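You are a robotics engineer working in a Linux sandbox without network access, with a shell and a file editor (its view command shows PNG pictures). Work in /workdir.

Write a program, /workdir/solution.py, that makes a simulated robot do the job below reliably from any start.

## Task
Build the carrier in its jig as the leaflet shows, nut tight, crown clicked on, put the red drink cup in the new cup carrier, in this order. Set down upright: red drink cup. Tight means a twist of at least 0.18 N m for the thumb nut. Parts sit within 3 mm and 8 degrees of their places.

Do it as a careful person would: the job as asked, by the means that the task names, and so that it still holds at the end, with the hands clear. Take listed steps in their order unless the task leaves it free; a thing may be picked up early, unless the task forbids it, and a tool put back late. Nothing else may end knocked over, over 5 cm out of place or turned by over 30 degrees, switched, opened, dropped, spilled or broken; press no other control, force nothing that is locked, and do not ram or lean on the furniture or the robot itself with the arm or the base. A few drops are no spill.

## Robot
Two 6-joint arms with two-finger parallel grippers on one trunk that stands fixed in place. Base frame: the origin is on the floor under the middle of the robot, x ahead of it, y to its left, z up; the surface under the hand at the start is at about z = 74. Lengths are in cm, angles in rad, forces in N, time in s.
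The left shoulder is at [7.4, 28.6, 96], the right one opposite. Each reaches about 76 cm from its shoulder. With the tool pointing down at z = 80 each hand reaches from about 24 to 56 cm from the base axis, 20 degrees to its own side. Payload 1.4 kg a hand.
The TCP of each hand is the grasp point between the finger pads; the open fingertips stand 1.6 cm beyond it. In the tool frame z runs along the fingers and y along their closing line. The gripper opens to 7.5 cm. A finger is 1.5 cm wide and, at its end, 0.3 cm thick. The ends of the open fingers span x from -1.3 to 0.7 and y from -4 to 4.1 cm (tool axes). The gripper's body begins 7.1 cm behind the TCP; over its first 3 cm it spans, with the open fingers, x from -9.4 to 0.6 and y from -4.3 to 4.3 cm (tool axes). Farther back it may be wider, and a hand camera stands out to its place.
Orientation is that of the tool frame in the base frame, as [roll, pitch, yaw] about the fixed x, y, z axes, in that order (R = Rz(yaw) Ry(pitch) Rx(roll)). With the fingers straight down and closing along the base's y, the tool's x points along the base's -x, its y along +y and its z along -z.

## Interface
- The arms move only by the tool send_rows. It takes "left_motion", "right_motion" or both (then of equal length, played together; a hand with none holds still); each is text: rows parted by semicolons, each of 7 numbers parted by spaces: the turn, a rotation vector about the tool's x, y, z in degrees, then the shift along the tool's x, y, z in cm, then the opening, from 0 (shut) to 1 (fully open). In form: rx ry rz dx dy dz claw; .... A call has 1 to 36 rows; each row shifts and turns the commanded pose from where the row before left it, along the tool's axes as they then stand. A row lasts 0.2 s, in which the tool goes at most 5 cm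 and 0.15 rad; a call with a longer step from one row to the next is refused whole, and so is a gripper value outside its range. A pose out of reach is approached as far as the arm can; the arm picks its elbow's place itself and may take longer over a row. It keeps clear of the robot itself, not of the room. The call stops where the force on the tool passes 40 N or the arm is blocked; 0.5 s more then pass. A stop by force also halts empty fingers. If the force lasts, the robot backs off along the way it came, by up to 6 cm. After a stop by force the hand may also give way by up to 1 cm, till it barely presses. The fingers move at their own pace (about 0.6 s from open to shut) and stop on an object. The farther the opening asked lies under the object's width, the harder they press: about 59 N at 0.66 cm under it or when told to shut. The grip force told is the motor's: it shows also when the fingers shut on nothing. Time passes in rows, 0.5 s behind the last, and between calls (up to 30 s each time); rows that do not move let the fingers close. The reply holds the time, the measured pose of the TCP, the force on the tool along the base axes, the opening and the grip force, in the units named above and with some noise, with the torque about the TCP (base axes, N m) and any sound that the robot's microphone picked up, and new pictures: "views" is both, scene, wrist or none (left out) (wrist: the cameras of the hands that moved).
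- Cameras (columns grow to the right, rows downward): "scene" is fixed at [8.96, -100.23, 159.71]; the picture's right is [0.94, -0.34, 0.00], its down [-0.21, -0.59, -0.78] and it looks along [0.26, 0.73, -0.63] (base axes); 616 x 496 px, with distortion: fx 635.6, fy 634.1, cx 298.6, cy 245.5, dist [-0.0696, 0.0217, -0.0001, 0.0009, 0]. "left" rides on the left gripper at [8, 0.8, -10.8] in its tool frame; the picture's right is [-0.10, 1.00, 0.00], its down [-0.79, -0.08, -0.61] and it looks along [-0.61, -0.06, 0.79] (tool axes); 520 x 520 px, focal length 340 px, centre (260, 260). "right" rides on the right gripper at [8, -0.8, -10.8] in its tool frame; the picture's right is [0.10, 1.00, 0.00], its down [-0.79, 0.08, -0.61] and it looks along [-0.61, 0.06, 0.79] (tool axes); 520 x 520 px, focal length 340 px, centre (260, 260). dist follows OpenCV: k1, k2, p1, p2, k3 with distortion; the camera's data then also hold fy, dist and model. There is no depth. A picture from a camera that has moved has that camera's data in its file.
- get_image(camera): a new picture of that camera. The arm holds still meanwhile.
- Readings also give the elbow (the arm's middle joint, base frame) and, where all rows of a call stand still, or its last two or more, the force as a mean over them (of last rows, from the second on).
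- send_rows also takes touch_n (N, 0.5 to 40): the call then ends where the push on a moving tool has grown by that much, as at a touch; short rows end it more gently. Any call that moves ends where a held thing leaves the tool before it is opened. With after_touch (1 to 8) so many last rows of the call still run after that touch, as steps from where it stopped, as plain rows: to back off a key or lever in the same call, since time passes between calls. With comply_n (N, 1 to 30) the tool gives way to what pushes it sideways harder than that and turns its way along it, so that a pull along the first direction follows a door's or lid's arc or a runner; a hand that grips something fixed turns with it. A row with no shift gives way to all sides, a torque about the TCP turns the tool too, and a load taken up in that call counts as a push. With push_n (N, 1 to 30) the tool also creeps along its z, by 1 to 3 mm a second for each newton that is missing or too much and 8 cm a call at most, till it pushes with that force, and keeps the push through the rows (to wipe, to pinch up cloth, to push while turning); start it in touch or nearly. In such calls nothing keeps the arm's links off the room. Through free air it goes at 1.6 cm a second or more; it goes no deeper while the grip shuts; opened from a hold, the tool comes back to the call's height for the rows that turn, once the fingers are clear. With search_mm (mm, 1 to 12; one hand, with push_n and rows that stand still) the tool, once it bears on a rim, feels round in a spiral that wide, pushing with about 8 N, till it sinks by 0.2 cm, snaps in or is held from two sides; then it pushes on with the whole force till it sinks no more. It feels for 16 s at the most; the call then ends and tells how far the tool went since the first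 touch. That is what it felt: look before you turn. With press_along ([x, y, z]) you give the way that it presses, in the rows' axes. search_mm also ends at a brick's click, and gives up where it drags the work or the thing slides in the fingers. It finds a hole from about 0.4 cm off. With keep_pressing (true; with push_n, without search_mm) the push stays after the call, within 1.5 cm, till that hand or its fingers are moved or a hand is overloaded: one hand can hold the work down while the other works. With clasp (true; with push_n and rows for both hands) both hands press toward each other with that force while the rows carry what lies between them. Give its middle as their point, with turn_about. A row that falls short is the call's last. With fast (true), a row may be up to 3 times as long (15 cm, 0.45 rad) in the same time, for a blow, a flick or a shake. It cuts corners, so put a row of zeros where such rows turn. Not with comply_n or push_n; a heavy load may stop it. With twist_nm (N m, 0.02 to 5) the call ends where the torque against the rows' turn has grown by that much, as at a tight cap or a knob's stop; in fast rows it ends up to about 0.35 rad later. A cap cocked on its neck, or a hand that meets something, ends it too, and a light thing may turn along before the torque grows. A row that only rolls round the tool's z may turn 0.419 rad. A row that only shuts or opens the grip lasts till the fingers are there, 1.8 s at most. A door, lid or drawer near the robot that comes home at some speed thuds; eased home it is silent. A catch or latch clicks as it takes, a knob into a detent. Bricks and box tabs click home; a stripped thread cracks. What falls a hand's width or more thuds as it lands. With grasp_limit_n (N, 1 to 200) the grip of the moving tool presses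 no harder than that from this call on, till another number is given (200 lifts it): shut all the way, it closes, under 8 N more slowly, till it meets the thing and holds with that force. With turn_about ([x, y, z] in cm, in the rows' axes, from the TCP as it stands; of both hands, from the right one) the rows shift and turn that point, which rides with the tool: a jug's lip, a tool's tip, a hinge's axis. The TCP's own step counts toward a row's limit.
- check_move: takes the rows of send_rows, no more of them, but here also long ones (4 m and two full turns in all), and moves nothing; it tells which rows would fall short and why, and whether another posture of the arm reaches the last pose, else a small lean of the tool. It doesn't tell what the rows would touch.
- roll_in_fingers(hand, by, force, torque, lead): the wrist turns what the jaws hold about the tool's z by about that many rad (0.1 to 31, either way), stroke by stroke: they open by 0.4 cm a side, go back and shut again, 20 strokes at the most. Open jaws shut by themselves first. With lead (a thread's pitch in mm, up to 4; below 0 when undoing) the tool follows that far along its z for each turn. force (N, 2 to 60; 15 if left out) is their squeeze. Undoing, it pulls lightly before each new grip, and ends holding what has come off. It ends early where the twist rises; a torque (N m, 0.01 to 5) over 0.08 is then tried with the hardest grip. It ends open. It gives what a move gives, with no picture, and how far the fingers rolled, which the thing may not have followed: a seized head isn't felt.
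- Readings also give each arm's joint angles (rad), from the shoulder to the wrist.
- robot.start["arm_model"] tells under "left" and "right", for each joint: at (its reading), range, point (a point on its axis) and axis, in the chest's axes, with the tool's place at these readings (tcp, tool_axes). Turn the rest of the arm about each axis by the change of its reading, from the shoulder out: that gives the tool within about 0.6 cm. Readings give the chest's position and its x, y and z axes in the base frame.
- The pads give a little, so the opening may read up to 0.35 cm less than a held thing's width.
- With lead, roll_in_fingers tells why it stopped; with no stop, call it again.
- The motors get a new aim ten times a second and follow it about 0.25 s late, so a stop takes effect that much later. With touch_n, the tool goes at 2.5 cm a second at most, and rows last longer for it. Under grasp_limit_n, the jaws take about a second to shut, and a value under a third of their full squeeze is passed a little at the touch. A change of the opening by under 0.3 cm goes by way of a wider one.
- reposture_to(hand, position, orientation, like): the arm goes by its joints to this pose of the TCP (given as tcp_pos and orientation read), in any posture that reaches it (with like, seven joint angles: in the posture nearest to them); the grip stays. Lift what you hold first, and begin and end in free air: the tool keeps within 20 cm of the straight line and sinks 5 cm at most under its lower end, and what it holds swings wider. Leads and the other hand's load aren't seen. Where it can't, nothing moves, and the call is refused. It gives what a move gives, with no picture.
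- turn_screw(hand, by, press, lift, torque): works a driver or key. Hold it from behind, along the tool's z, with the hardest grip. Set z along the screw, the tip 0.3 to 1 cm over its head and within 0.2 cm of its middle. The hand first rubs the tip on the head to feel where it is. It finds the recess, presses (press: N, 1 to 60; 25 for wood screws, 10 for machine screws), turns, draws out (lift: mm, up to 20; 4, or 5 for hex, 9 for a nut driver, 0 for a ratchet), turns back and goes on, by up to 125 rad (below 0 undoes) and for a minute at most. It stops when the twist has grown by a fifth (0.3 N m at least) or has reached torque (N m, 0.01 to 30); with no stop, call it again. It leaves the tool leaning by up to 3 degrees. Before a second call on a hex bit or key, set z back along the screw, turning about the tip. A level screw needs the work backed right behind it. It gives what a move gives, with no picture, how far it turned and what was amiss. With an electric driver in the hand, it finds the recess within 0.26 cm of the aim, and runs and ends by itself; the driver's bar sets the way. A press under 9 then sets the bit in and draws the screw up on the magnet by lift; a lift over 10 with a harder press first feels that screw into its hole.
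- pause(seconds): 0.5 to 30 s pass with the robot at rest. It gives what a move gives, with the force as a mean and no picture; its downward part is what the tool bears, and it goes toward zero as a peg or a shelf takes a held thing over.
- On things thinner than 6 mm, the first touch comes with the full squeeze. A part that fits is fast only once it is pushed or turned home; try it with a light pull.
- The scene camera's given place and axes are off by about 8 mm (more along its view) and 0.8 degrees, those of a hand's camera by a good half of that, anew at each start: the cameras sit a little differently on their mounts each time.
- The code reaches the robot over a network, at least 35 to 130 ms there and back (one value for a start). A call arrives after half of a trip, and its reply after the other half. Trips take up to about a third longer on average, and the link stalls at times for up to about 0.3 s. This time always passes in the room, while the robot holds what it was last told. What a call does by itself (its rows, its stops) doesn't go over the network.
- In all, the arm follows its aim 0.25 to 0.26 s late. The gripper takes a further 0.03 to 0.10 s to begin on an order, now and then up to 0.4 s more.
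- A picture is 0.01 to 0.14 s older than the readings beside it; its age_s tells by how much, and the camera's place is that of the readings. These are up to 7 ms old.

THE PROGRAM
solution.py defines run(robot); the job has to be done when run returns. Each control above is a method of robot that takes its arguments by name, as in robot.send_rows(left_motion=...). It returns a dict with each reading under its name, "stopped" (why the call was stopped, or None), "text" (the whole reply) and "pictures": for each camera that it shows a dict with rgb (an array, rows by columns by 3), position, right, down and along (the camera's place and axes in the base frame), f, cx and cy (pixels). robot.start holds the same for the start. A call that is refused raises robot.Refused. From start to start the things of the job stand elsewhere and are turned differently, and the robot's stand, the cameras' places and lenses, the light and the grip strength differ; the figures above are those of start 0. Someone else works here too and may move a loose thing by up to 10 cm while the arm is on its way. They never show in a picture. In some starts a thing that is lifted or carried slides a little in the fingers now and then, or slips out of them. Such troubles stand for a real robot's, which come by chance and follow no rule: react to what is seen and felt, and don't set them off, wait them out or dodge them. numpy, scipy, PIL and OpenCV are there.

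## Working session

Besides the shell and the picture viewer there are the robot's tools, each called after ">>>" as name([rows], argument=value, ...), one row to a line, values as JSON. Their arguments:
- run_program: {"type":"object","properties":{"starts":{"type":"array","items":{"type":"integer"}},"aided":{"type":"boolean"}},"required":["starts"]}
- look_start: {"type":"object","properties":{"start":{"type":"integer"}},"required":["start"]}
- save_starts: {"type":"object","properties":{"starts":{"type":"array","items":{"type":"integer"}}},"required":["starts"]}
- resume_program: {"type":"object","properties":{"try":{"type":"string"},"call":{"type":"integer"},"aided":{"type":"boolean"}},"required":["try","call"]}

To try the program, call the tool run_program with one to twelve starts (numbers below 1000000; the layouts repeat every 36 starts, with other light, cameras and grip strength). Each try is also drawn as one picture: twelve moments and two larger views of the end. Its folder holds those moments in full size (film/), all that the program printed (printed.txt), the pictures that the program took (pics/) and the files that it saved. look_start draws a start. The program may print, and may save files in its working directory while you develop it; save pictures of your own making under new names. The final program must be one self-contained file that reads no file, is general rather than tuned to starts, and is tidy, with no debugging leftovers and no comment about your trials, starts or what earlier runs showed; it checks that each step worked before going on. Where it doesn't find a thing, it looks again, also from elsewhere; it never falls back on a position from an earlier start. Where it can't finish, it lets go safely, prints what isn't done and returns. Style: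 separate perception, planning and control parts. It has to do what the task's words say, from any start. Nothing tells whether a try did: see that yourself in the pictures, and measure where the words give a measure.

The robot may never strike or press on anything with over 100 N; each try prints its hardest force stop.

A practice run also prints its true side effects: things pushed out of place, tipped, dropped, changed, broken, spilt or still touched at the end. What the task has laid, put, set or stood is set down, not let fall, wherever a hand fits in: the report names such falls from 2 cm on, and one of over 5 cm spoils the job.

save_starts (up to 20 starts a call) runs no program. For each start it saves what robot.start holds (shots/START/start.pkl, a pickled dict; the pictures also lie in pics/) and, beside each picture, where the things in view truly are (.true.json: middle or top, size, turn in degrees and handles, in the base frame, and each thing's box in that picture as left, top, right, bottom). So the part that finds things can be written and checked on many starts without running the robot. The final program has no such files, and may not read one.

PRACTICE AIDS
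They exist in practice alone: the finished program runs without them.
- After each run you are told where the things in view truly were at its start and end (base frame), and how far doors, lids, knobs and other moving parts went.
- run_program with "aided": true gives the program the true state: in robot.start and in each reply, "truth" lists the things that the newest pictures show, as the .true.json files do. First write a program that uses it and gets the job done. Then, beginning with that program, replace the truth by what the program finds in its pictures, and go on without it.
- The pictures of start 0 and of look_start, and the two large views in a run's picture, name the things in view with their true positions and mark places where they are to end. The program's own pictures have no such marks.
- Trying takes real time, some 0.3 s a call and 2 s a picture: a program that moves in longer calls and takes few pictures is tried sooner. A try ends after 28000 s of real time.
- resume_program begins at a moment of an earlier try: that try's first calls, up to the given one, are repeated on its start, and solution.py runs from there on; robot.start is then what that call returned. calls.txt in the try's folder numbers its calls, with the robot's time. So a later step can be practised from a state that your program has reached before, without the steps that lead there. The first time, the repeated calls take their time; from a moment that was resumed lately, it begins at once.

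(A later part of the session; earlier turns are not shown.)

```bash
cd /workdir; ls -la . src dev runs; wc -l src/*; cat src/10_geometry.py src/20_parts.py
```

```text
.:
total 36
drwxr-xr-x  8 agent agent 4096 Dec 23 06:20 .
drwxr-xr-x 22 root  root  4096 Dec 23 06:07 ..
drwxr-xr-x  3 agent agent 4096 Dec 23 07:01 dev
drwxr-xr-x  2 agent agent 4096 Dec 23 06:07 pics
drwxr-xr-x 14 agent agent 4096 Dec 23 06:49 runs
drwxr-xr-x 38 agent agent 4096 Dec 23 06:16 shots
-rw-r--r--  1 agent agent 2034 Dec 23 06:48 solution.py
drwxr-xr-x  2 agent agent 4096 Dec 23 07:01 src
drwxr-xr-x  3 agent agent 4096 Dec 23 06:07 start0

dev:
total 6072
drwxr-xr-x 3 agent agent    4096 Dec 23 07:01 .
drwxr-xr-x 8 agent agent    4096 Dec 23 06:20 ..
drwxr-xr-x 2 agent agent    4096 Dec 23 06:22 __pycache__
-rw-r--r-- 1 agent agent    3597 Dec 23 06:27 cal1.pkl
-rw-r--r-- 1 agent agent    1262 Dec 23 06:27 cal1.py
-rw-r--r-- 1 agent agent     389 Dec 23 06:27 cal2.pkl
-rw-r--r-- 1 agent agent     903 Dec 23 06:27 cal2.py
-rw-r--r-- 1 agent agent     811 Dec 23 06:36 cal3.py
-rw-r--r-- 1 agent agent    1767 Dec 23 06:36 cal4.py
-rw-r--r-- 1 agent agent    2749 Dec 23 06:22 ex.py
-rw-r--r-- 1 agent agent    2827 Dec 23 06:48 exp_control.py
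-rw-r--r-- 1 agent agent    3118 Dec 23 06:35 fing.py
-rw-r--r-- 1 agent agent    3092 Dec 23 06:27 fit0.py
-rw-r--r-- 1 agent agent    2720 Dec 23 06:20 kin0.py
-rw-r--r-- 1 agent agent    1445 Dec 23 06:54 lib.py
-rw-r--r-- 1 agent agent 2664156 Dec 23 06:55 m1.png
-rw-r--r-- 1 agent agent 3442629 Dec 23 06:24 m2.png
-rw-r--r-- 1 agent agent     763 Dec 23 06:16 mont.py
-rw-r--r-- 1 agent agent    7239 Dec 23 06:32 shape0.pkl
-rw-r--r-- 1 agent agent    4537 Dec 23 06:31 shape0.py
-rw-r--r-- 1 agent agent    1936 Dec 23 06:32 shape1.py
-rw-r--r-- 1 agent agent    1205 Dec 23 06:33 shape2.py
-rw-r--r-- 1 agent agent    1238 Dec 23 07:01 t_plan.py
-rw-r--r-- 1 agent agent     795 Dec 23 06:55 t_stat.py
-rw-r--r-- 1 agent agent    1310 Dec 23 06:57 t_survey.py
-rw-r--r-- 1 agent agent     789 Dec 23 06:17 tab.py

runs:
total 56
drwxr-xr-x 14 agent agent 4096 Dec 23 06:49 .
drwxr-xr-x  8 agent agent 4096 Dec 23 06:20 ..
drwxr-xr-x  3 agent agent 4096 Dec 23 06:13 002_start1
drwxr-xr-x  4 agent agent 4096 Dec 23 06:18 004_start6
drwxr-xr-x  4 agent agent 4096 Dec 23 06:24 005_start0
drwxr-xr-x  4 agent agent 4096 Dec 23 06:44 006_start5
drwxr-xr-x  4 agent agent 4096 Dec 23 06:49 007_start18
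drwxr-xr-x  4 agent agent 4096 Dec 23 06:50 007_start25
drwxr-xr-x  4 agent agent 4096 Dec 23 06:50 007_start26
drwxr-xr-x  4 agent agent 4096 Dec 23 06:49 007_start3
drwxr-xr-x  4 agent agent 4096 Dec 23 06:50 007_start30
drwxr-xr-x  4 agent agent 4096 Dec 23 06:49 007_start33
drwxr-xr-x  4 agent agent 4096 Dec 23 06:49 007_start4
drwxr-xr-x  4 agent agent 4096 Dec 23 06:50 007_start9

src:
total 80
drwxr-xr-x 2 agent agent  4096 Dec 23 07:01 .
drwxr-xr-x 8 agent agent  4096 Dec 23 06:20 ..
-rw-r--r-- 1 agent agent  5903 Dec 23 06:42 10_geometry.py
-rw-r--r-- 1 agent agent  9594 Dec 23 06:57 20_parts.py
-rw-r--r-- 1 agent agent 12169 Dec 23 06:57 30_vision.py
-rw-r--r-- 1 agent agent  7111 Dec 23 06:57 40_estimate.py
-rw-r--r-- 1 agent agent 11462 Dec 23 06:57 45_sight.py
-rw-r--r-- 1 agent agent 10305 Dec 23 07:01 50_plan.py
-rw-r--r-- 1 agent agent  7625 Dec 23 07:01 60_arm.py
  159 src/10_geometry.py
  189 src/20_parts.py
  234 src/30_vision.py
  161 src/40_estimate.py
  203 src/45_sight.py
  195 src/50_plan.py
  152 src/60_arm.py
 1293 total
import itertools
from dataclasses import dataclass, field

import cv2
import numpy as np
from scipy.spatial.transform import Rotation

# ======================================================================================
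# Geometry (cm, rad; a pose is a 4 x 4 matrix)
# ======================================================================================

HANDS = ("left", "right")
X, Y, Z = np.eye(3)
DEG = np.pi / 180
DOWN = np.diag([-1.0, 1.0, -1.0])


def skew(v):
    return np.array([[0, -v[2], v[1]], [v[2], 0, -v[0]], [-v[1], v[0], 0]])


def rot(v):
    """Rotation matrix of a rotation vector."""
    angle = np.sqrt(v[0] * v[0] + v[1] * v[1] + v[2] * v[2])
    if angle < 1e-12:
        return np.eye(3)
    k = skew(np.asarray(v) / angle)
    return np.eye(3) + np.sin(angle) * k + (1 - np.cos(angle)) * k @ k


def rotvec(matrix):
    return Rotation.from_matrix(matrix[..., :3, :3]).as_rotvec()


def pose(position=(0, 0, 0), turn=None):
    result = np.eye(4)
    result[:3, 3] = position
    if turn is not None:
        result[:3, :3] = turn
    return result


def inverse(t):
    return pose(-t[:3, :3].T @ t[:3, 3], t[:3, :3].T)


def apply(t, points):
    return np.asarray(points) @ t[:3, :3].T + t[:3, 3]


def shifted(t, shift):
    return pose(t[:3, 3] + shift, t[:3, :3])


def nudged(t, twist):
    """The pose turned about its own origin by twist[:3] and shifted by twist[3:]."""
    return pose(t[:3, 3] + twist[3:], rot(twist[:3]) @ t[:3, :3])


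def twist_between(a, b):
    return np.r_[rotvec(b[:3, :3] @ a[:3, :3].T), b[:3, 3] - a[:3, 3]]


def unit(v):
    return v / np.maximum(np.linalg.norm(v, axis=-1, keepdims=True), 1e-9)


def heading(t):
    return np.arctan2(t[1, 0], t[0, 0])


def lean(t):
    """Angle between a pose's z and the vertical."""
    return np.arccos(np.clip(t[2, 2], -1, 1))


def wrap(angle, period=2 * np.pi):
    return (angle + period / 2) % period - period / 2


def gap(a, b):
    """Level distance between two poses."""
    return np.hypot(*(a[:2, 3] - b[:2, 3]))


def pointing(yaw, pitch=0.0):
    """Tool axes: fingers down, swung toward the heading yaw by pitch."""
    return rot(yaw * Z) @ rot(-pitch * Y) @ DOWN


class Kinematics:
    """One arm: a turntable, three parallel hinges, then the wrist's yaw and roll."""

    JOINTS = [0, 1, 3, 4, 5, 6]
    SQUARE = np.array([0, 0, np.pi / 2, np.pi / 2, np.pi / 2, 0])

    def __init__(self, start, hand):
        model, chest = start["arm_model"][hand], np.array(start["chest position"])
        self.zero = np.array(model["at"])[self.JOINTS]
        self.low, self.high = np.array(model["range"])[self.JOINTS].T
        self.points = np.array(model["point"])[self.JOINTS] + chest
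        self.axes = unit(np.array(model["axis"])[self.JOINTS])
        axes = Rotation.from_matrix(np.array(model["tool_axes"]).T).as_matrix()
        self.tool = pose(model["tcp"] + chest, axes)
        tool, axes, points = self.chain(self.SQUARE)
        self.base = points[0] * [1, 1, 0]
        self.signs = np.sign([axes[0, 2], 1, 1, 1, axes[4, 0], axes[5, 2]])
        wrist = np.array([points[5, 0], points[5, 1], points[4, 2]])
        self.wrist = apply(inverse(tool), wrist)
        plane = lambda v: v[0] + 1j * v[2]
        self.shoulder = plane(points[1] - self.base)
        self.upper, self.fore = plane(points[2] - points[1]), plane(points[3] - points[2])
        self.neck = plane(wrist - points[3])

    def chain(self, q):
        """The tool's pose, and the direction and a point of each joint's axis."""
        turn, shift, axes, points = np.eye(3), np.zeros(3), [], []
        for axis, point, angle in zip(self.axes, self.points, q - self.zero):
            axes.append(turn @ axis)
            points.append(turn @ point + shift)
            step = rot(axis * angle)
            shift, turn = shift + turn @ (point - step @ point), turn @ step
        return pose(shift, turn) @ self.tool, np.array(axes), np.array(points)

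    def forward(self, q):
        return self.chain(q)[0]

    def jacobian(self, q, point=None):
        """Turn and shift (of the TCP, or of a point that rides with it) per joint angle."""
        tool, axes, points = self.chain(q)
        point = tool[:3, 3] if point is None else point
        return np.vstack([axes.T, np.cross(axes, point - points).T])

    def solve(self, poses):
        """Joint angles for one pose or a stack of them; nan where it is too far."""
        turn = poses[..., :3, :3]
        wrist = poses[..., :3, 3] + turn @ self.wrist - self.base
        swing = np.arctan2(wrist[..., 1], wrist[..., 0])
        cos, sin = np.cos(swing)[..., None], np.sin(swing)[..., None]
        turn = turn @ DOWN
        ahead, across = cos * turn[..., 0, :] + sin * turn[..., 1, :], cos * turn[..., 1, :] - sin * turn[..., 0, :]
        pitch = np.arctan2(ahead[..., 2], turn[..., 2, 2])
        yaw = -np.arcsin(np.clip(across[..., 2], -1, 1))
        roll = np.arctan2(across[..., 0], across[..., 1])
        span = np.hypot(wrist[..., 0], wrist[..., 1]) + 1j * wrist[..., 2]
        span = span - self.shoulder - self.neck * np.exp(-1j * pitch)
        a, b = abs(self.upper), abs(self.fore)
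        with np.errstate(invalid="ignore"):
            bend = np.arccos((abs(span) ** 2 - a * a - b * b) / (2 * a * b))
            elbow = bend + np.angle(self.fore / self.upper)
            shoulder = -np.angle(span / (self.upper + self.fore * np.exp(-1j * elbow)))
        angles = np.stack([swing, shoulder, elbow, pitch - shoulder - elbow, yaw, roll], -1)
        return self.SQUARE + angles * self.signs

    def room(self, q):
        """Angle left to the nearest joint limit; a stretched elbow counts as a limit."""
        low = np.maximum(self.low, [-1.7, -1.0, 0.36, -9, 0.6, -9])
        high = np.minimum(self.high, [1.7, 9, 2.7, 9, 2.54, 9])
        return np.nan_to_num(np.minimum(q - low, high - q).min(-1), nan=-1.0)


# ======================================================================================
# What the parts and the gripper look like
# ======================================================================================

TABLE = 74.0


class Outline:
    """A convex level contour: points on it, their outward normals, and bounding lines."""

    def __init__(self, points, normals, at, radius=None):
        self.points, self.normals, self.at, self.radius = points + at, normals, np.array(at, float), radius
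        angles = np.arange(24) * 15 * DEG
        self.sides = np.c_[np.cos(angles), np.sin(angles)]
        self.reach = (self.points @ self.sides.T).max(0)


def circle(radius, at=(0, 0)):
    count = int(np.clip(radius * 20, 20, 72))
    angles = (np.arange(count) + 0.5) * 2 * np.pi / count
    normals = np.c_[np.cos(angles), np.sin(angles)]
    return Outline(radius * normals, normals, at, radius)


def box(length, width, at=(0, 0), corner=0.0):
    points, normals = [], []
    for normal, half, side in (((1, 0), length / 2, width), ((0, 1), width / 2, length)):
        count = int(np.clip(side * 4, 3, 22))
        along = ((np.arange(count) + 0.5) / count - 0.5) * (side - 2 * corner)
        row = half * np.array(normal) + along[:, None] * normal[::-1]
        points += [row, -row]
        normals += [np.tile(normal, (count, 1)), -np.tile(normal, (count, 1))]
    return Outline(np.vstack(points), np.vstack(normals).astype(float), at)


def cut_circle(radius, width):
    """A circle with two flats that face along x."""
    arcs, flats = circle(radius), box(width, 2 * np.sqrt(radius ** 2 - width ** 2 / 4))
    on_arc, on_flat = abs(arcs.points[:, 0]) < width / 2, flats.normals[:, 0] != 0
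    return Outline(np.vstack([arcs.points[on_arc], flats.points[on_flat]]),
                   np.vstack([arcs.normals[on_arc], flats.normals[on_flat]]), (0, 0))


@dataclass
class Solid:
    """An outline drawn up from one height to another, growing by flare on the way.

    tone tells how its inside differs from what surrounds it in a picture."""
    outline: Outline
    bottom: float
    top: float
    tone: str = None
    holes: tuple = ()
    flare: float = 0.0
    creases: bool = True

    def __post_init__(self):
        slope = self.flare / (self.top - self.bottom)
        sides = np.c_[self.outline.sides, np.full(len(self.outline.sides), -slope)]
        self.slope = slope
        self.normals = np.vstack([sides, Z, -Z])
        self.offsets = np.r_[self.outline.reach - slope * self.bottom, self.top, -self.bottom]

    def depth(self, points):
        """How far points lie inside it (below zero: outside)."""
        depth = (self.offsets - points @ self.normals.T).min(-1)
        for hole in self.holes:
            depth = np.minimum(depth, -(hole.offsets - points @ hole.normals.T)[..., :-2].min(-1)
                               + 9 * (points[..., 2] < hole.bottom - 1e-3))
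        return depth

    def span(self, points, rays, margin):
        """Where the lines from points along rays enter and leave it."""
        left, rate = self.offsets + margin - points @ self.normals.T, rays @ self.normals.T
        at = left / np.where(abs(rate) < 1e-9, 1e-9, rate)
        return np.where(rate < 0, at, 0).max(1), np.where(rate >= 0, at, 1e3).min(1)

    def hides(self, points, eye):
        rays = unit(eye - points)
        enter, leave = self.span(points, rays, -0.05)
        length = leave - enter
        for hole in self.holes:
            hole_enter, hole_leave = hole.span(points, rays, 0.03)
            length -= np.maximum(np.minimum(leave, hole_leave) - np.maximum(enter, hole_enter), 0)
        return length > 0.03

    def contours(self, eye):
        """Its edges as seen from eye: (points, tangents, outward directions, tone, weight)."""
        outline, found = self.outline, []
        for z, up in ((self.bottom, -1), (self.top, 1)):
            points, tangents, side = self.rim(z)
            cap_shows, side_shows = (eye[2] - z) * up > 0, ((eye - points) * side).sum(1) > 0
            profile, crease = side_shows != cap_shows, side_shows & cap_shows & self.creases
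            out = side + up * Z
            found.append((points[profile], tangents[profile], out[profile], self.tone, 1.0))
            found.append((points[crease], tangents[crease], out[crease], "any", 0.4))
            for hole in self.holes:
                if cap_shows and hole.bottom <= z <= hole.top and hole.tone:
                    points, tangents, side = hole.rim(z)
                    keep = np.ones(len(points), bool)
                    for other in self.holes:
                        keep &= (other is hole) | (other.depth(points - up * 0.2 * Z) < -0.05)
                    found.append((points[keep], tangents[keep], side[keep], hole.tone, -0.7))
        if outline.radius:
            toward = eye[:2] - outline.at
            cosine = (outline.radius + self.slope * (eye[2] - self.bottom)) / max(np.hypot(*toward), 1e-6)
            count = int(np.clip((self.top - self.bottom) * 3.5, 0, 10))
            rises = (np.arange(count) + 0.5) / max(count, 1) * (self.top - self.bottom)
            for sign in (-1, 1) if abs(cosine) < 0.97 else ():
                out = rot((np.arctan2(toward[1], toward[0]) + sign * np.arccos(cosine)) * Z) @ X
                tangent = Z + self.slope * out
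                points = np.r_[outline.at, self.bottom] + outline.radius * out + rises[:, None] * tangent
                found.append((points, np.tile(tangent, (count, 1)), np.tile(out, (count, 1)), self.tone, 1.0))
        return found if self.tone else []

    def rim(self, z):
        outline, count = self.outline, len(self.outline.points)
        points = np.c_[outline.points + outline.normals * self.slope * (z - self.bottom), np.full(count, z)]
        tangents = np.c_[-outline.normals[:, 1], outline.normals[:, 0], np.zeros(count)]
        return points, tangents, np.c_[outline.normals, np.full(count, -self.slope)]


@dataclass
class Shape:
    """A part, with its origin in the middle of its underside. Turned by period it looks the same."""
    solids: list
    radius: float
    height: float
    period: float = 0.0
    colour: str = None

    @property
    def flat(self):
        """The jig and the boards, on which other things lie."""
        return self.radius > 7


SHAPES = {
    "jig": Shape([Solid(box(15, 15, corner=1.0), 0, 1.5, "blue", (
        Solid(circle(5.2), 1.2, 1.5, "dark"), Solid(box(2.4, 1.05, (6.3, 0)), 1.2, 1.5)))],
        7.5, 1.5, np.pi / 2, "blue"),
    "sole board": Shape([Solid(box(24, 26, corner=0.8), 0, 1.2, "dark", creases=False)], 13, 1.2, np.pi),
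    "crown board": Shape([Solid(box(24, 15, corner=0.8), 0, 1.2, "dark", creases=False)], 10, 1.2, np.pi),
    "sole": Shape([Solid(circle(5.0), 0, 0.4, "brown", creases=False),
                   Solid(box(1.55, 2.15), 0.4, 2.65, "any"),
                   Solid(circle(0.4), 2.65, 5.1, "any", creases=False),
                   Solid(box(0.7, 0.85, (5.35, 0)), 0, 0.4, "any", creases=False),
                   Solid(box(0.9, 0.85, (6.15, 0)), 0, 2.8, "any")], 5.0, 5.1, 2 * np.pi, "brown"),
    "ballast": Shape([Solid(cut_circle(4.3, 5.2), 0, 1.0, "any", (
        Solid(circle(0.85, (0, 2.6)), 0, 1.0, "dark"), Solid(circle(0.85, (0, -2.6)), 0, 1.0, "dark"),
        Solid(box(1.7, 2.3), 0, 1.0, "dark")))], 4.3, 1.0, np.pi),
    "magnet": Shape([Solid(circle(0.8), 0, 2.0, "red")], 0.8, 2.0, colour="red"),
    "shell": Shape([Solid(circle(5.36), 0, 4.0, "light", (
        Solid(circle(4.96), 2.5, 4.0, "any"), Solid(circle(4.96), 0, 2.25))),
        Solid(circle(4.96), 2.25, 2.5, "none", (Solid(circle(0.44), 2.25, 2.5, "dark"),), creases=False)], 5.36, 4.0),
    "washer": Shape([Solid(circle(1.6), 0, 0.4, "green", (Solid(circle(0.45), 0, 0.4, "any"),), creases=False)],
                    1.6, 0.4, colour="green"),
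    "nut": Shape([Solid(circle(0.8), 0, 0.7, "gold", (Solid(circle(0.4), 0, 0.7, "any"),)),
                  Solid(circle(1.3), 0.7, 1.6, "gold", (Solid(circle(0.4), 0.7, 1.6, "any"),))],
                 1.3, 1.6, colour="gold"),
    "crown": Shape([Solid(circle(4.87), 0, 1.5, "light"),
                    Solid(circle(4.06), 1.5, 3.6, "any", (Solid(circle(3.0), 2.6, 3.6, "any", flare=0.8),))],
                   4.87, 3.6),
    "cup": Shape([Solid(circle(2.7), 0.2, 6.05, "dark", flare=0.6, creases=False),
                  Solid(circle(3.5), 6.05, 8.2, None, (Solid(circle(3.4), 6.05, 8.2, flare=0.25),), flare=0.35)],
                 3.85, 8.2, colour="red"),
}

# The right hand's camera and the contours of its fingers, in tool axes; the left hand is its mirror image.
# A contour runs from the finger's outer base over its tip to its inner base; y counts from the pad.
CAMERA = pose((7.97, -0.78, -10.77), Rotation.from_matrix(np.array(
    [[0.0975, 0.9952, 0.0], [-0.7869, 0.0772, -0.6122], [-0.6093, 0.0596, 0.7907]]).T).as_matrix())
FINGERS = np.array([
    [(0.57, -2.31, -4.89), (0.54, -0.71, -0.99), (0.43, -0.26, 1.95), (0.46, 0.04, 1.75),
     (-0.57, 0.04, 1.75), (-1.96, 0.01, 0.42), (-4.43, -0.13, -2.67)],
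    [(0.61, 2.51, -5.24), (0.57, 0.80, -1.0), (0.41, 0.41, 1.99), (0.48, 0.06, 1.71),
     (-0.56, 0.05, 1.68), (-1.96, 0.05, 0.07), (-4.34, 0.19, -2.75)]])
FULL_OPENING = 7.5


def camera_mount(hand):
    return CAMERA if hand == "right" else np.diag([1, -1, 1, 1]) @ CAMERA @ np.diag([-1, 1, 1, 1])


def finger_contours(hand, width):
    contours = FINGERS + np.array([-1, 1])[:, None, None] * width / 2 * Y
    return contours if hand == "right" else contours * [1, -1, 1]
```

```bash
cd /workdir; cat src/30_vision.py src/40_estimate.py
```

```text
# ======================================================================================
# Perception: pictures, and fitting a shape's edges to them
# ======================================================================================

def sample(image, at):
    at = at.astype(np.float32)
    return cv2.remap(image, at[..., 0], at[..., 1], cv2.INTER_LINEAR, borderMode=cv2.BORDER_REPLICATE)


def ramp(value, low, high):
    return np.clip((value - low) / (high - low), 0, 1)


class Picture:
    """A hand camera's picture, white-balanced on the grey gripper that it always shows."""

    def __init__(self, data, hand, width):
        self.hand, self.width, self.rgb = hand, width, data["rgb"]
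        self.focal, self.centre = data["f"], np.array([data["cx"], data["cy"]]) - 0.5
        rgb = self.rgb.astype(np.float32)
        self.colours = cv2.GaussianBlur(rgb, (0, 0), 0.7)
        grey = np.median(cv2.blur(rgb[-80:-10, 130:-130], (7, 7)).reshape(-1, 3), 0) + 1
        balanced = cv2.GaussianBlur(rgb, (0, 0), 1.0) * (grey[1] / grey)
        logs = np.log(balanced + 8)
        self.red, self.blue = logs[..., 0] - logs[..., 1], logs[..., 2] - logs[..., 1]
        self.light = np.log(self.colours.mean(2) + 15)
        self.tones, self.fields = {}, {}
        self.free = np.ones(rgb.shape[:2], np.uint8)

    def project(self, camera, points):
        local = (points - camera[:3, 3]) @ camera[:3, :3]
        return local[..., :2] / np.maximum(local[..., 2:], 0.5) * self.focal + self.centre

    def on_level(self, camera, pixel, z):
        """The point at height z that shows at a pixel; None above the horizon."""
        ray = camera[:3, :3] @ np.r_[(pixel - self.centre) / self.focal, 1]
        return camera[:3, 3] + ray * (z - camera[2, 3]) / ray[2] if ray[2] < -0.2 else None

    def mask_gripper(self, mount):
        hidden = np.zeros_like(self.free)
        for finger in finger_contours(self.hand, self.width):
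            pad = finger[3, 1]
            root = [(0.55, pad, -1.0), (0.6, pad, -7.0), (-6.0, pad, -5.0), finger[0] * [1, 1.12, 1.3]]
            for points in (np.vstack([finger[1:6], root[:1]]), np.vstack([finger[[0, 1, 5, 6]], root])):
                cv2.fillConvexPoly(hidden, cv2.convexHull(self.project(mount, points).astype(np.int32)), 1)
        hidden[int(self.project(mount, np.array([-4.4, 0, -2.9]))[1]):] = 1
        self.free = 1 - cv2.dilate(hidden, np.ones((7, 7), np.uint8))
        self.free[:4] = self.free[:, :4] = self.free[:, -4:] = 0

    def shows(self, pixels):
        index = np.clip(np.round(pixels), 0, len(self.free) - 1).astype(int)
        return self.free[index[..., 1], index[..., 0]] > 0

    def tone(self, name):
        """A map that is high inside a thing of that tone; a step of one is a clear edge."""
        if name not in self.tones:
            red, blue = self.red, self.blue
            self.tones[name] = {
                "blue": lambda: ramp(blue - red, 0.25, 0.6),
                "green": lambda: ramp(np.minimum(-red, -blue), 0.15, 0.5),
                "red": lambda: ramp(red + np.minimum(blue + 0.3, 0), 0.3, 0.8),
                "brown": lambda: ramp(np.minimum(2 * red, -blue), 0.08, 0.27) * ramp(red - blue, 1.0, 0.8),
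                "gold": lambda: ramp(-blue, 0.3, 0.75) * ramp(red, -0.15, 0.0) * ramp(red + blue, -0.1, -0.4),
                "dark": lambda: -5 * self.light,
                "light": lambda: 7 * self.light,
                "any": lambda: 7 * self.light,
            }[name]().astype(np.float32)
        return self.tones[name]

    def field(self, name):
        """The direction in which a tone falls, near clear edges, spread over a few pixels."""
        if name not in self.fields:
            smooth = cv2.GaussianBlur(self.tone(name), (0, 0), 1.5)
            slope = np.dstack([cv2.Sobel(smooth, cv2.CV_32F, *order) for order in ((1, 0), (0, 1))]) / -8
            self.fields[name] = slope / np.sqrt((slope ** 2).sum(2, keepdims=True) + 0.06 ** 2) * self.free[..., None]
        return self.fields[name]

    def blobs(self, name):
        """Middle and area of each patch of a colour."""
        mask = ((self.tone(name) > 0.6) & (self.free > 0)).astype(np.uint8)
        count, _, stats, middles = cv2.connectedComponentsWithStats(mask)
        return [(middles[i], stats[i, cv2.CC_STAT_AREA]) for i in range(1, count)]


class Edges:
    """Points on the edges that a camera should see of something, and how they lie in its picture.

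    A weight below zero marks the rim of a hole."""

    def __init__(self, picture, camera, contours, place, blockers=(), masked=True):
        contours = [c for c in contours if len(c[0]) and c[3] != "none"]
        points = apply(place, np.vstack([c[0] for c in contours]))
        tangents, outward = (np.vstack([c[i] for c in contours]) @ place[:3, :3].T for i in (1, 2))
        tones, weights = (np.concatenate([[c[i]] * len(c[0]) for c in contours]) for i in (3, 4))
        pixels = picture.project(camera, points)
        along = unit(picture.project(camera, points + 0.01 * tangents) - pixels)
        normals = np.c_[along[:, 1], -along[:, 0]]
        normals *= np.where(((picture.project(camera, points + 0.01 * outward) - pixels) * normals).sum(1) < 0, -1, 1)[:, None]
        keep = picture.shows(pixels) if masked else (abs(pixels - picture.centre) < picture.centre - 4).all(1)
        for shape, where in blockers:
            local = inverse(where)
            ahead, eye = apply(local, points), apply(local, camera[:3, 3])
            for solid in shape.solids:
                keep &= ~solid.hides(ahead, eye)
        self.picture, self.camera, self.origin = picture, camera, place[:3, 3]
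        self.share = abs(weights[keep]).sum() / abs(weights).sum()
        self.points, self.pixels, self.normals = points[keep], pixels[keep], normals[keep]
        self.tones, self.weights, self.outer = tones[keep], abs(weights[keep]), weights[keep] == 1

    def join(self, others, origin):
        for name in ("points", "pixels", "normals", "tones", "weights", "outer"):
            setattr(self, name, np.concatenate([getattr(edges, name) for edges in [self, *others]]))
        self.origin = origin
        return self

    def slopes(self):
        """Pixels along each normal per turn and shift of the thing, and per blur that swells it."""
        local = apply(inverse(self.camera), self.points)
        pull = np.c_[self.normals, -(self.normals * local[:, :2]).sum(1) / local[:, 2]] / local[:, 2:]
        pull = self.picture.focal * pull @ self.camera[:3, :3].T
        return np.c_[np.cross(self.points - self.origin, pull), pull, self.outer]

    def scan(self, shifts, limit=70):
        """How well the picture agrees with the edges, for each of many shifts in space."""
        pick = np.unique(np.linspace(0, len(self.points) - 1, limit).astype(int))
        moved = (self.points[pick, None] + shifts).astype(np.float32)
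        pixels, total = self.picture.project(self.camera.astype(np.float32), moved), 0
        for tone in set(self.tones[pick]):
            rows = self.tones[pick] == tone
            field = sample(self.picture.field(tone), pixels[rows])
            normals = self.normals[pick][rows].astype(np.float32)
            agree = field[..., 0] * normals[:, :1] + field[..., 1] * normals[:, 1:]
            agree = agree * agree * agree
            total = total + self.weights[pick][rows] @ (abs(agree) if tone == "any" else np.maximum(agree, -0.2))
        return total / self.weights[pick].sum()

    def measure(self, reach):
        """Distance along each normal to the likeliest edge in the picture, and how clear that is."""
        steps = np.arange(-np.ceil(reach) - 2.5, np.ceil(reach) + 2.6, 0.5)
        line = self.pixels[:, None] + steps[:, None] * self.normals[:, None]
        aside = np.c_[-self.normals[:, 1], self.normals[:, 0]][:, None]
        left, middle, right = (sample(self.picture.colours, line + k * aside) for k in (-1.2, 0, 1.2))
        profile = (left + middle + right) / 3
        rise = np.linalg.norm(profile[:, 5:-3] - profile[:, 3:-5], axis=2)
        slant = np.linalg.norm(left - right, axis=2)[:, 4:-4] / 2.4
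        clear = rise ** 2 / (rise ** 2 + 5 ** 2 + 3 * slant ** 2)
        for tone in set(self.tones) - {"any"}:
            rows = self.tones == tone
            values = sample(self.picture.tone(tone), line[rows])
            clear[rows] *= ramp(values[:, :-8] - values[:, 8:], 0, 0.5)
        clear[:, 1:-1] *= (rise[:, 1:-1] >= rise[:, 2:]) & (rise[:, 1:-1] >= rise[:, :-2])
        clear[:, [0, -1]] = 0
        steps = steps[4:-4]
        best = np.clip((clear * (rise + 5) ** 0.4 * np.exp(-(steps / reach) ** 2)).argmax(1), 1, len(steps) - 2)
        rows = np.arange(len(best))
        before, peak, after = (rise[rows, best + k] for k in (-1, 0, 1))
        fine = np.clip(0.5 * (before - after) / np.minimum(before - 2 * peak + after, -1e-6), -1, 1)
        return steps[best] + 0.5 * fine, clear[rows, best]


@dataclass
class Fit:
    """A fitted twist, as a multiple of the prior's root, with what is left of the prior's spread."""
    steps: np.ndarray
    spread: np.ndarray
    twist: np.ndarray
    support: float
    share: float

    @property
    def surprise(self):
        return self.steps @ self.steps

    @property
    def merit(self):
        return self.support + 0.2 * self.share - 0.005 * self.surprise


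def fit_edges(edges_at, root):
    """Find the twist that lays edges_at(twist) on the picture; root is a root of its prior covariance."""
    edges = edges_at(np.zeros(6))
    if len(edges.points) < 8:
        return None
    sight = edges.points.mean(0) - edges.camera[:3, 3]
    across = np.linalg.svd(sight[None])[2][1:]
    pixel = np.linalg.norm(sight) / edges.picture.focal
    pull = across @ np.c_[-skew(edges.points.mean(0) - edges.origin), np.eye(3)] @ root
    spread = pull @ pull.T + (0.3 * pixel) ** 2 * np.eye(2)
    gain = pull.T @ np.linalg.inv(spread)
    slopes = edges.slopes()[:, :6] @ root
    reach = np.clip(2.5 + 2 * np.sqrt((slopes @ (np.eye(6) - gain @ pull) * slopes).sum(1).mean()), 3, 14)
    extent, starts = min(3.5 * np.sqrt(np.linalg.eigvalsh(spread)[-1]), 3.0), [np.zeros(2)]
    if extent > 3 * pixel:
        line = np.linspace(-extent, extent, min(int(extent / pixel) * 2 + 1, 41))
        grid = np.array(np.meshgrid(line, line)).reshape(2, -1).T
        score, starts = edges.scan(grid @ across) - 0.008 * (grid @ np.linalg.inv(spread) * grid).sum(1), []
        floor = score.max() - 0.25
        while len(starts) < 3 and score.max() > floor:
            starts.append(grid[score.argmax()])
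            score[np.linalg.norm(grid - starts[-1], axis=1) < 4.5 * pixel] = -9
    best = None
    for start in starts:
        fit = refine(edges_at, root, np.r_[gain @ start, 0], reach)
        if fit and (best is None or fit.merit > best.merit):
            best = fit
        if best and best.support > 0.88:
            break
    return best


def refine(edges_at, root, steps, reach):
    """Gauss-Newton with a narrowing search. The seventh step is how much blur swells the thing."""
    scale = np.block([[root, np.zeros((6, 1))], [np.zeros((1, 6)), 0.25]])
    while True:
        edges = edges_at(root @ steps[:6])
        if len(edges.points) < 8:
            return None
        offsets, clear = edges.measure(reach)
        slopes = edges.slopes() @ scale
        wanted = offsets + slopes[:, :6] @ steps[:6]
        trust = edges.weights * clear * min(1, 60 / len(offsets)) / max(0.4, reach / 8) ** 2
        for width in (reach, reach / 2, reach / 3):
            weights = trust / (1 + ((wanted - slopes @ steps) / width) ** 2) ** 2
            information = np.eye(7) + slopes.T @ (slopes * weights[:, None])
            steps = np.linalg.solve(information, slopes.T @ (weights * wanted))
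        if reach < 2.3:
            break
        reach = max(0.7 * reach, 2.0)
    fits = (abs(wanted - slopes @ steps) < 1.1) * ramp(clear, 0.1, 0.5)
    weights = edges.weights ** 2
    return Fit(steps[:6], np.linalg.inv(information)[:6, :6], root @ steps[:6],
               fits @ weights / weights.sum(), edges.share)


# ======================================================================================
# Perception: one Kalman filter for the arms' errors and the places of all things
# ======================================================================================

@dataclass(eq=False)
class Thing:
    """pose is in the base frame, or in the tool frame while a hand holds the thing."""
    name: str
    shape: Shape
    slots: slice
    pose: np.ndarray = None
    holder: str = None
    sightings: int = 0
    misses: int = 0
    built: bool = False


class Estimate:
    """The joints read a little wrong: by an offset, by their play, and by an error that wanders."""

    OFFSET, PLAY, WANDER, BASE, MOUNT = slice(0, 6), slice(6, 12), slice(12, 18), slice(18, 21), slice(21, 27)
    WANDER_SIZE = 0.13 * DEG
    ARM_SPREAD = np.r_[np.array([1.2, 1.5, 2, 2.5, 2.5, 2.5]) * DEG, [0.08 * DEG] * 6, [WANDER_SIZE] * 6,
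                       1.2, 1.2, 0.8, [0.4 * DEG] * 3, 0.4, 0.3, 0.5]
    NAMES = ("jig", "sole board", "crown board", "sole", "shell", "ballast", "crown", "cup",
             "magnet 1", "magnet 2", "washer", "nut")

    def __init__(self, start):
        size = len(self.ARM_SPREAD)
        self.kinematics = {hand: Kinematics(start, hand) for hand in HANDS}
        self.slots = {hand: np.arange(size) + i * size for i, hand in enumerate(HANDS)}
        self.errors = {hand: np.zeros(size) for hand in HANDS}
        self.joints = {hand: self.kinematics[hand].zero for hand in HANDS}
        self.side = {hand: np.zeros(6) for hand in HANDS}
        self.things = {}
        for i, name in enumerate(self.NAMES):
            first = 2 * size + 6 * i
            self.things[name] = Thing(name, SHAPES[name.rstrip(" 12")], slice(first, first + 6))
        self.covariance = np.diag(np.r_[self.ARM_SPREAD, self.ARM_SPREAD, np.ones(6 * len(self.NAMES))] ** 2)
        for hand in HANDS:
            self.errors[hand][self.PLAY] = -np.array([0.1, 0.05, 0.05, 0.05, 0.1, 0.1]) * DEG

    def __getitem__(self, name):
        return self.things[name]

    def known(self):
        return [thing for thing in self.things.values() if thing.pose is not None]

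    # ---- the arms

    def moved(self, hand, joints):
        travel = joints - self.joints[hand]
        self.joints[hand] = joints
        self.side[hand] = np.clip(self.side[hand] + travel / (0.12 * DEG), -1, 1)
        kept = np.exp(-(abs(travel) + 0.3 * abs(travel).max()) / (8 * DEG) - 0.01)
        slots = self.slots[hand][self.WANDER]
        self.errors[hand][self.WANDER] *= kept
        self.covariance[slots] *= kept[:, None]
        self.covariance[:, slots] *= kept
        self.covariance[slots, slots] += (1 - kept ** 2) * self.WANDER_SIZE ** 2
        slots = self.slots[hand][self.OFFSET]
        self.covariance[slots, slots] += abs(travel).mean() * (0.1 * DEG) ** 2

    def joint_error(self, hand):
        errors = self.errors[hand]
        return errors[self.OFFSET] + errors[self.PLAY] * self.side[hand] + errors[self.WANDER]

    def tool(self, hand, joints=None):
        """Where the tool truly is at these readings (left out: the newest)."""
        joints = self.joints[hand] if joints is None else joints
        return shifted(self.kinematics[hand].forward(joints + self.joint_error(hand)), self.errors[hand][self.BASE])

    def readings(self, hand, tools):
        """What the joints read when the tool truly has this pose (or these poses)."""
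        tools = tools.copy()
        tools[..., :3, 3] -= self.errors[hand][self.BASE]
        return self.kinematics[hand].solve(tools) - self.joint_error(hand)

    def mount(self, hand):
        return nudged(camera_mount(hand), self.errors[hand][self.MOUNT])

    def camera(self, hand):
        return self.tool(hand) @ self.mount(hand)

    def place(self, thing):
        return self.tool(thing.holder) @ thing.pose if thing.holder else thing.pose

    # ---- how the filter's errors turn and shift a point

    def tool_rows(self, hand, point):
        rows, slots = np.zeros((6, len(self.covariance))), self.slots[hand]
        joints = self.kinematics[hand].jacobian(self.joints[hand] + self.joint_error(hand),
                                                point - self.errors[hand][self.BASE])
        rows[:, slots[self.OFFSET]] = rows[:, slots[self.WANDER]] = joints
        rows[:, slots[self.PLAY]] = joints * self.side[hand]
        rows[3:, slots[self.BASE]] = np.eye(3)
        return rows

    def camera_rows(self, hand, point):
        rows, turn = self.tool_rows(hand, point), self.tool(hand)[:3, :3]
        lever = skew(point - self.camera(hand)[:3, 3])
        rows[:, self.slots[hand][self.MOUNT]] = np.block([[turn, np.zeros((3, 3))], [-lever @ turn, turn]])
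        return rows

    def thing_rows(self, thing):
        if thing.holder:
            rows = self.tool_rows(thing.holder, self.place(thing)[:3, 3])
            rows[:, thing.slots] = np.kron(np.eye(2), self.tool(thing.holder)[:3, :3])
        else:
            rows = np.zeros((6, len(self.covariance)))
            rows[:, thing.slots] = np.eye(6)
        return rows

    def doubt(self, rows):
        return rows @ self.covariance @ rows.T

    # ---- updates

    def correct(self, change):
        for hand in HANDS:
            self.errors[hand] += change[self.slots[hand]]
        for thing in self.known():
            thing.pose = nudged(thing.pose, change[thing.slots])

    def absorb(self, rows, root, fit):
        gain = np.linalg.solve(root, rows @ self.covariance).T
        self.covariance -= gain @ (np.eye(6) - fit.spread) @ gain.T
        self.correct(gain @ fit.steps)

    def impose(self, rows, change, spread, wary=True):
        """Take in that rows @ errors = change, give or take spread, unless that is far-fetched."""
        total = self.doubt(rows) + np.diag(np.square(spread))
        if wary and change @ np.linalg.solve(total, change) > 16 + 2 * len(change):
            return False
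        gain = np.linalg.solve(total, rows @ self.covariance).T
        self.covariance -= gain @ total @ gain.T
        self.correct(gain @ change)
        return True

    def set(self, thing, place, spread):
        """Begin anew with a thing."""
        thing.pose, thing.holder, thing.sightings, thing.misses = place, None, 0, 0
        self.covariance[thing.slots] = self.covariance[:, thing.slots] = 0
        self.loosen(thing, spread)

    def loosen(self, thing, spread):
        self.covariance[thing.slots, thing.slots] += np.diag(np.square(spread))

    def hand_over(self, thing, holder):
        """From now on the thing rides with that hand, or with None stays where it is."""
        place, rows = self.place(thing), self.thing_rows(thing)
        if holder:
            tool = self.tool(holder)
            rows = np.kron(np.eye(2), tool[:3, :3].T) @ (rows - self.tool_rows(holder, place[:3, 3]))
            place = inverse(tool) @ place
        change = np.eye(len(self.covariance))
        change[thing.slots] = rows
        self.covariance = change @ self.covariance @ change.T
        thing.pose, thing.holder = place, holder
```

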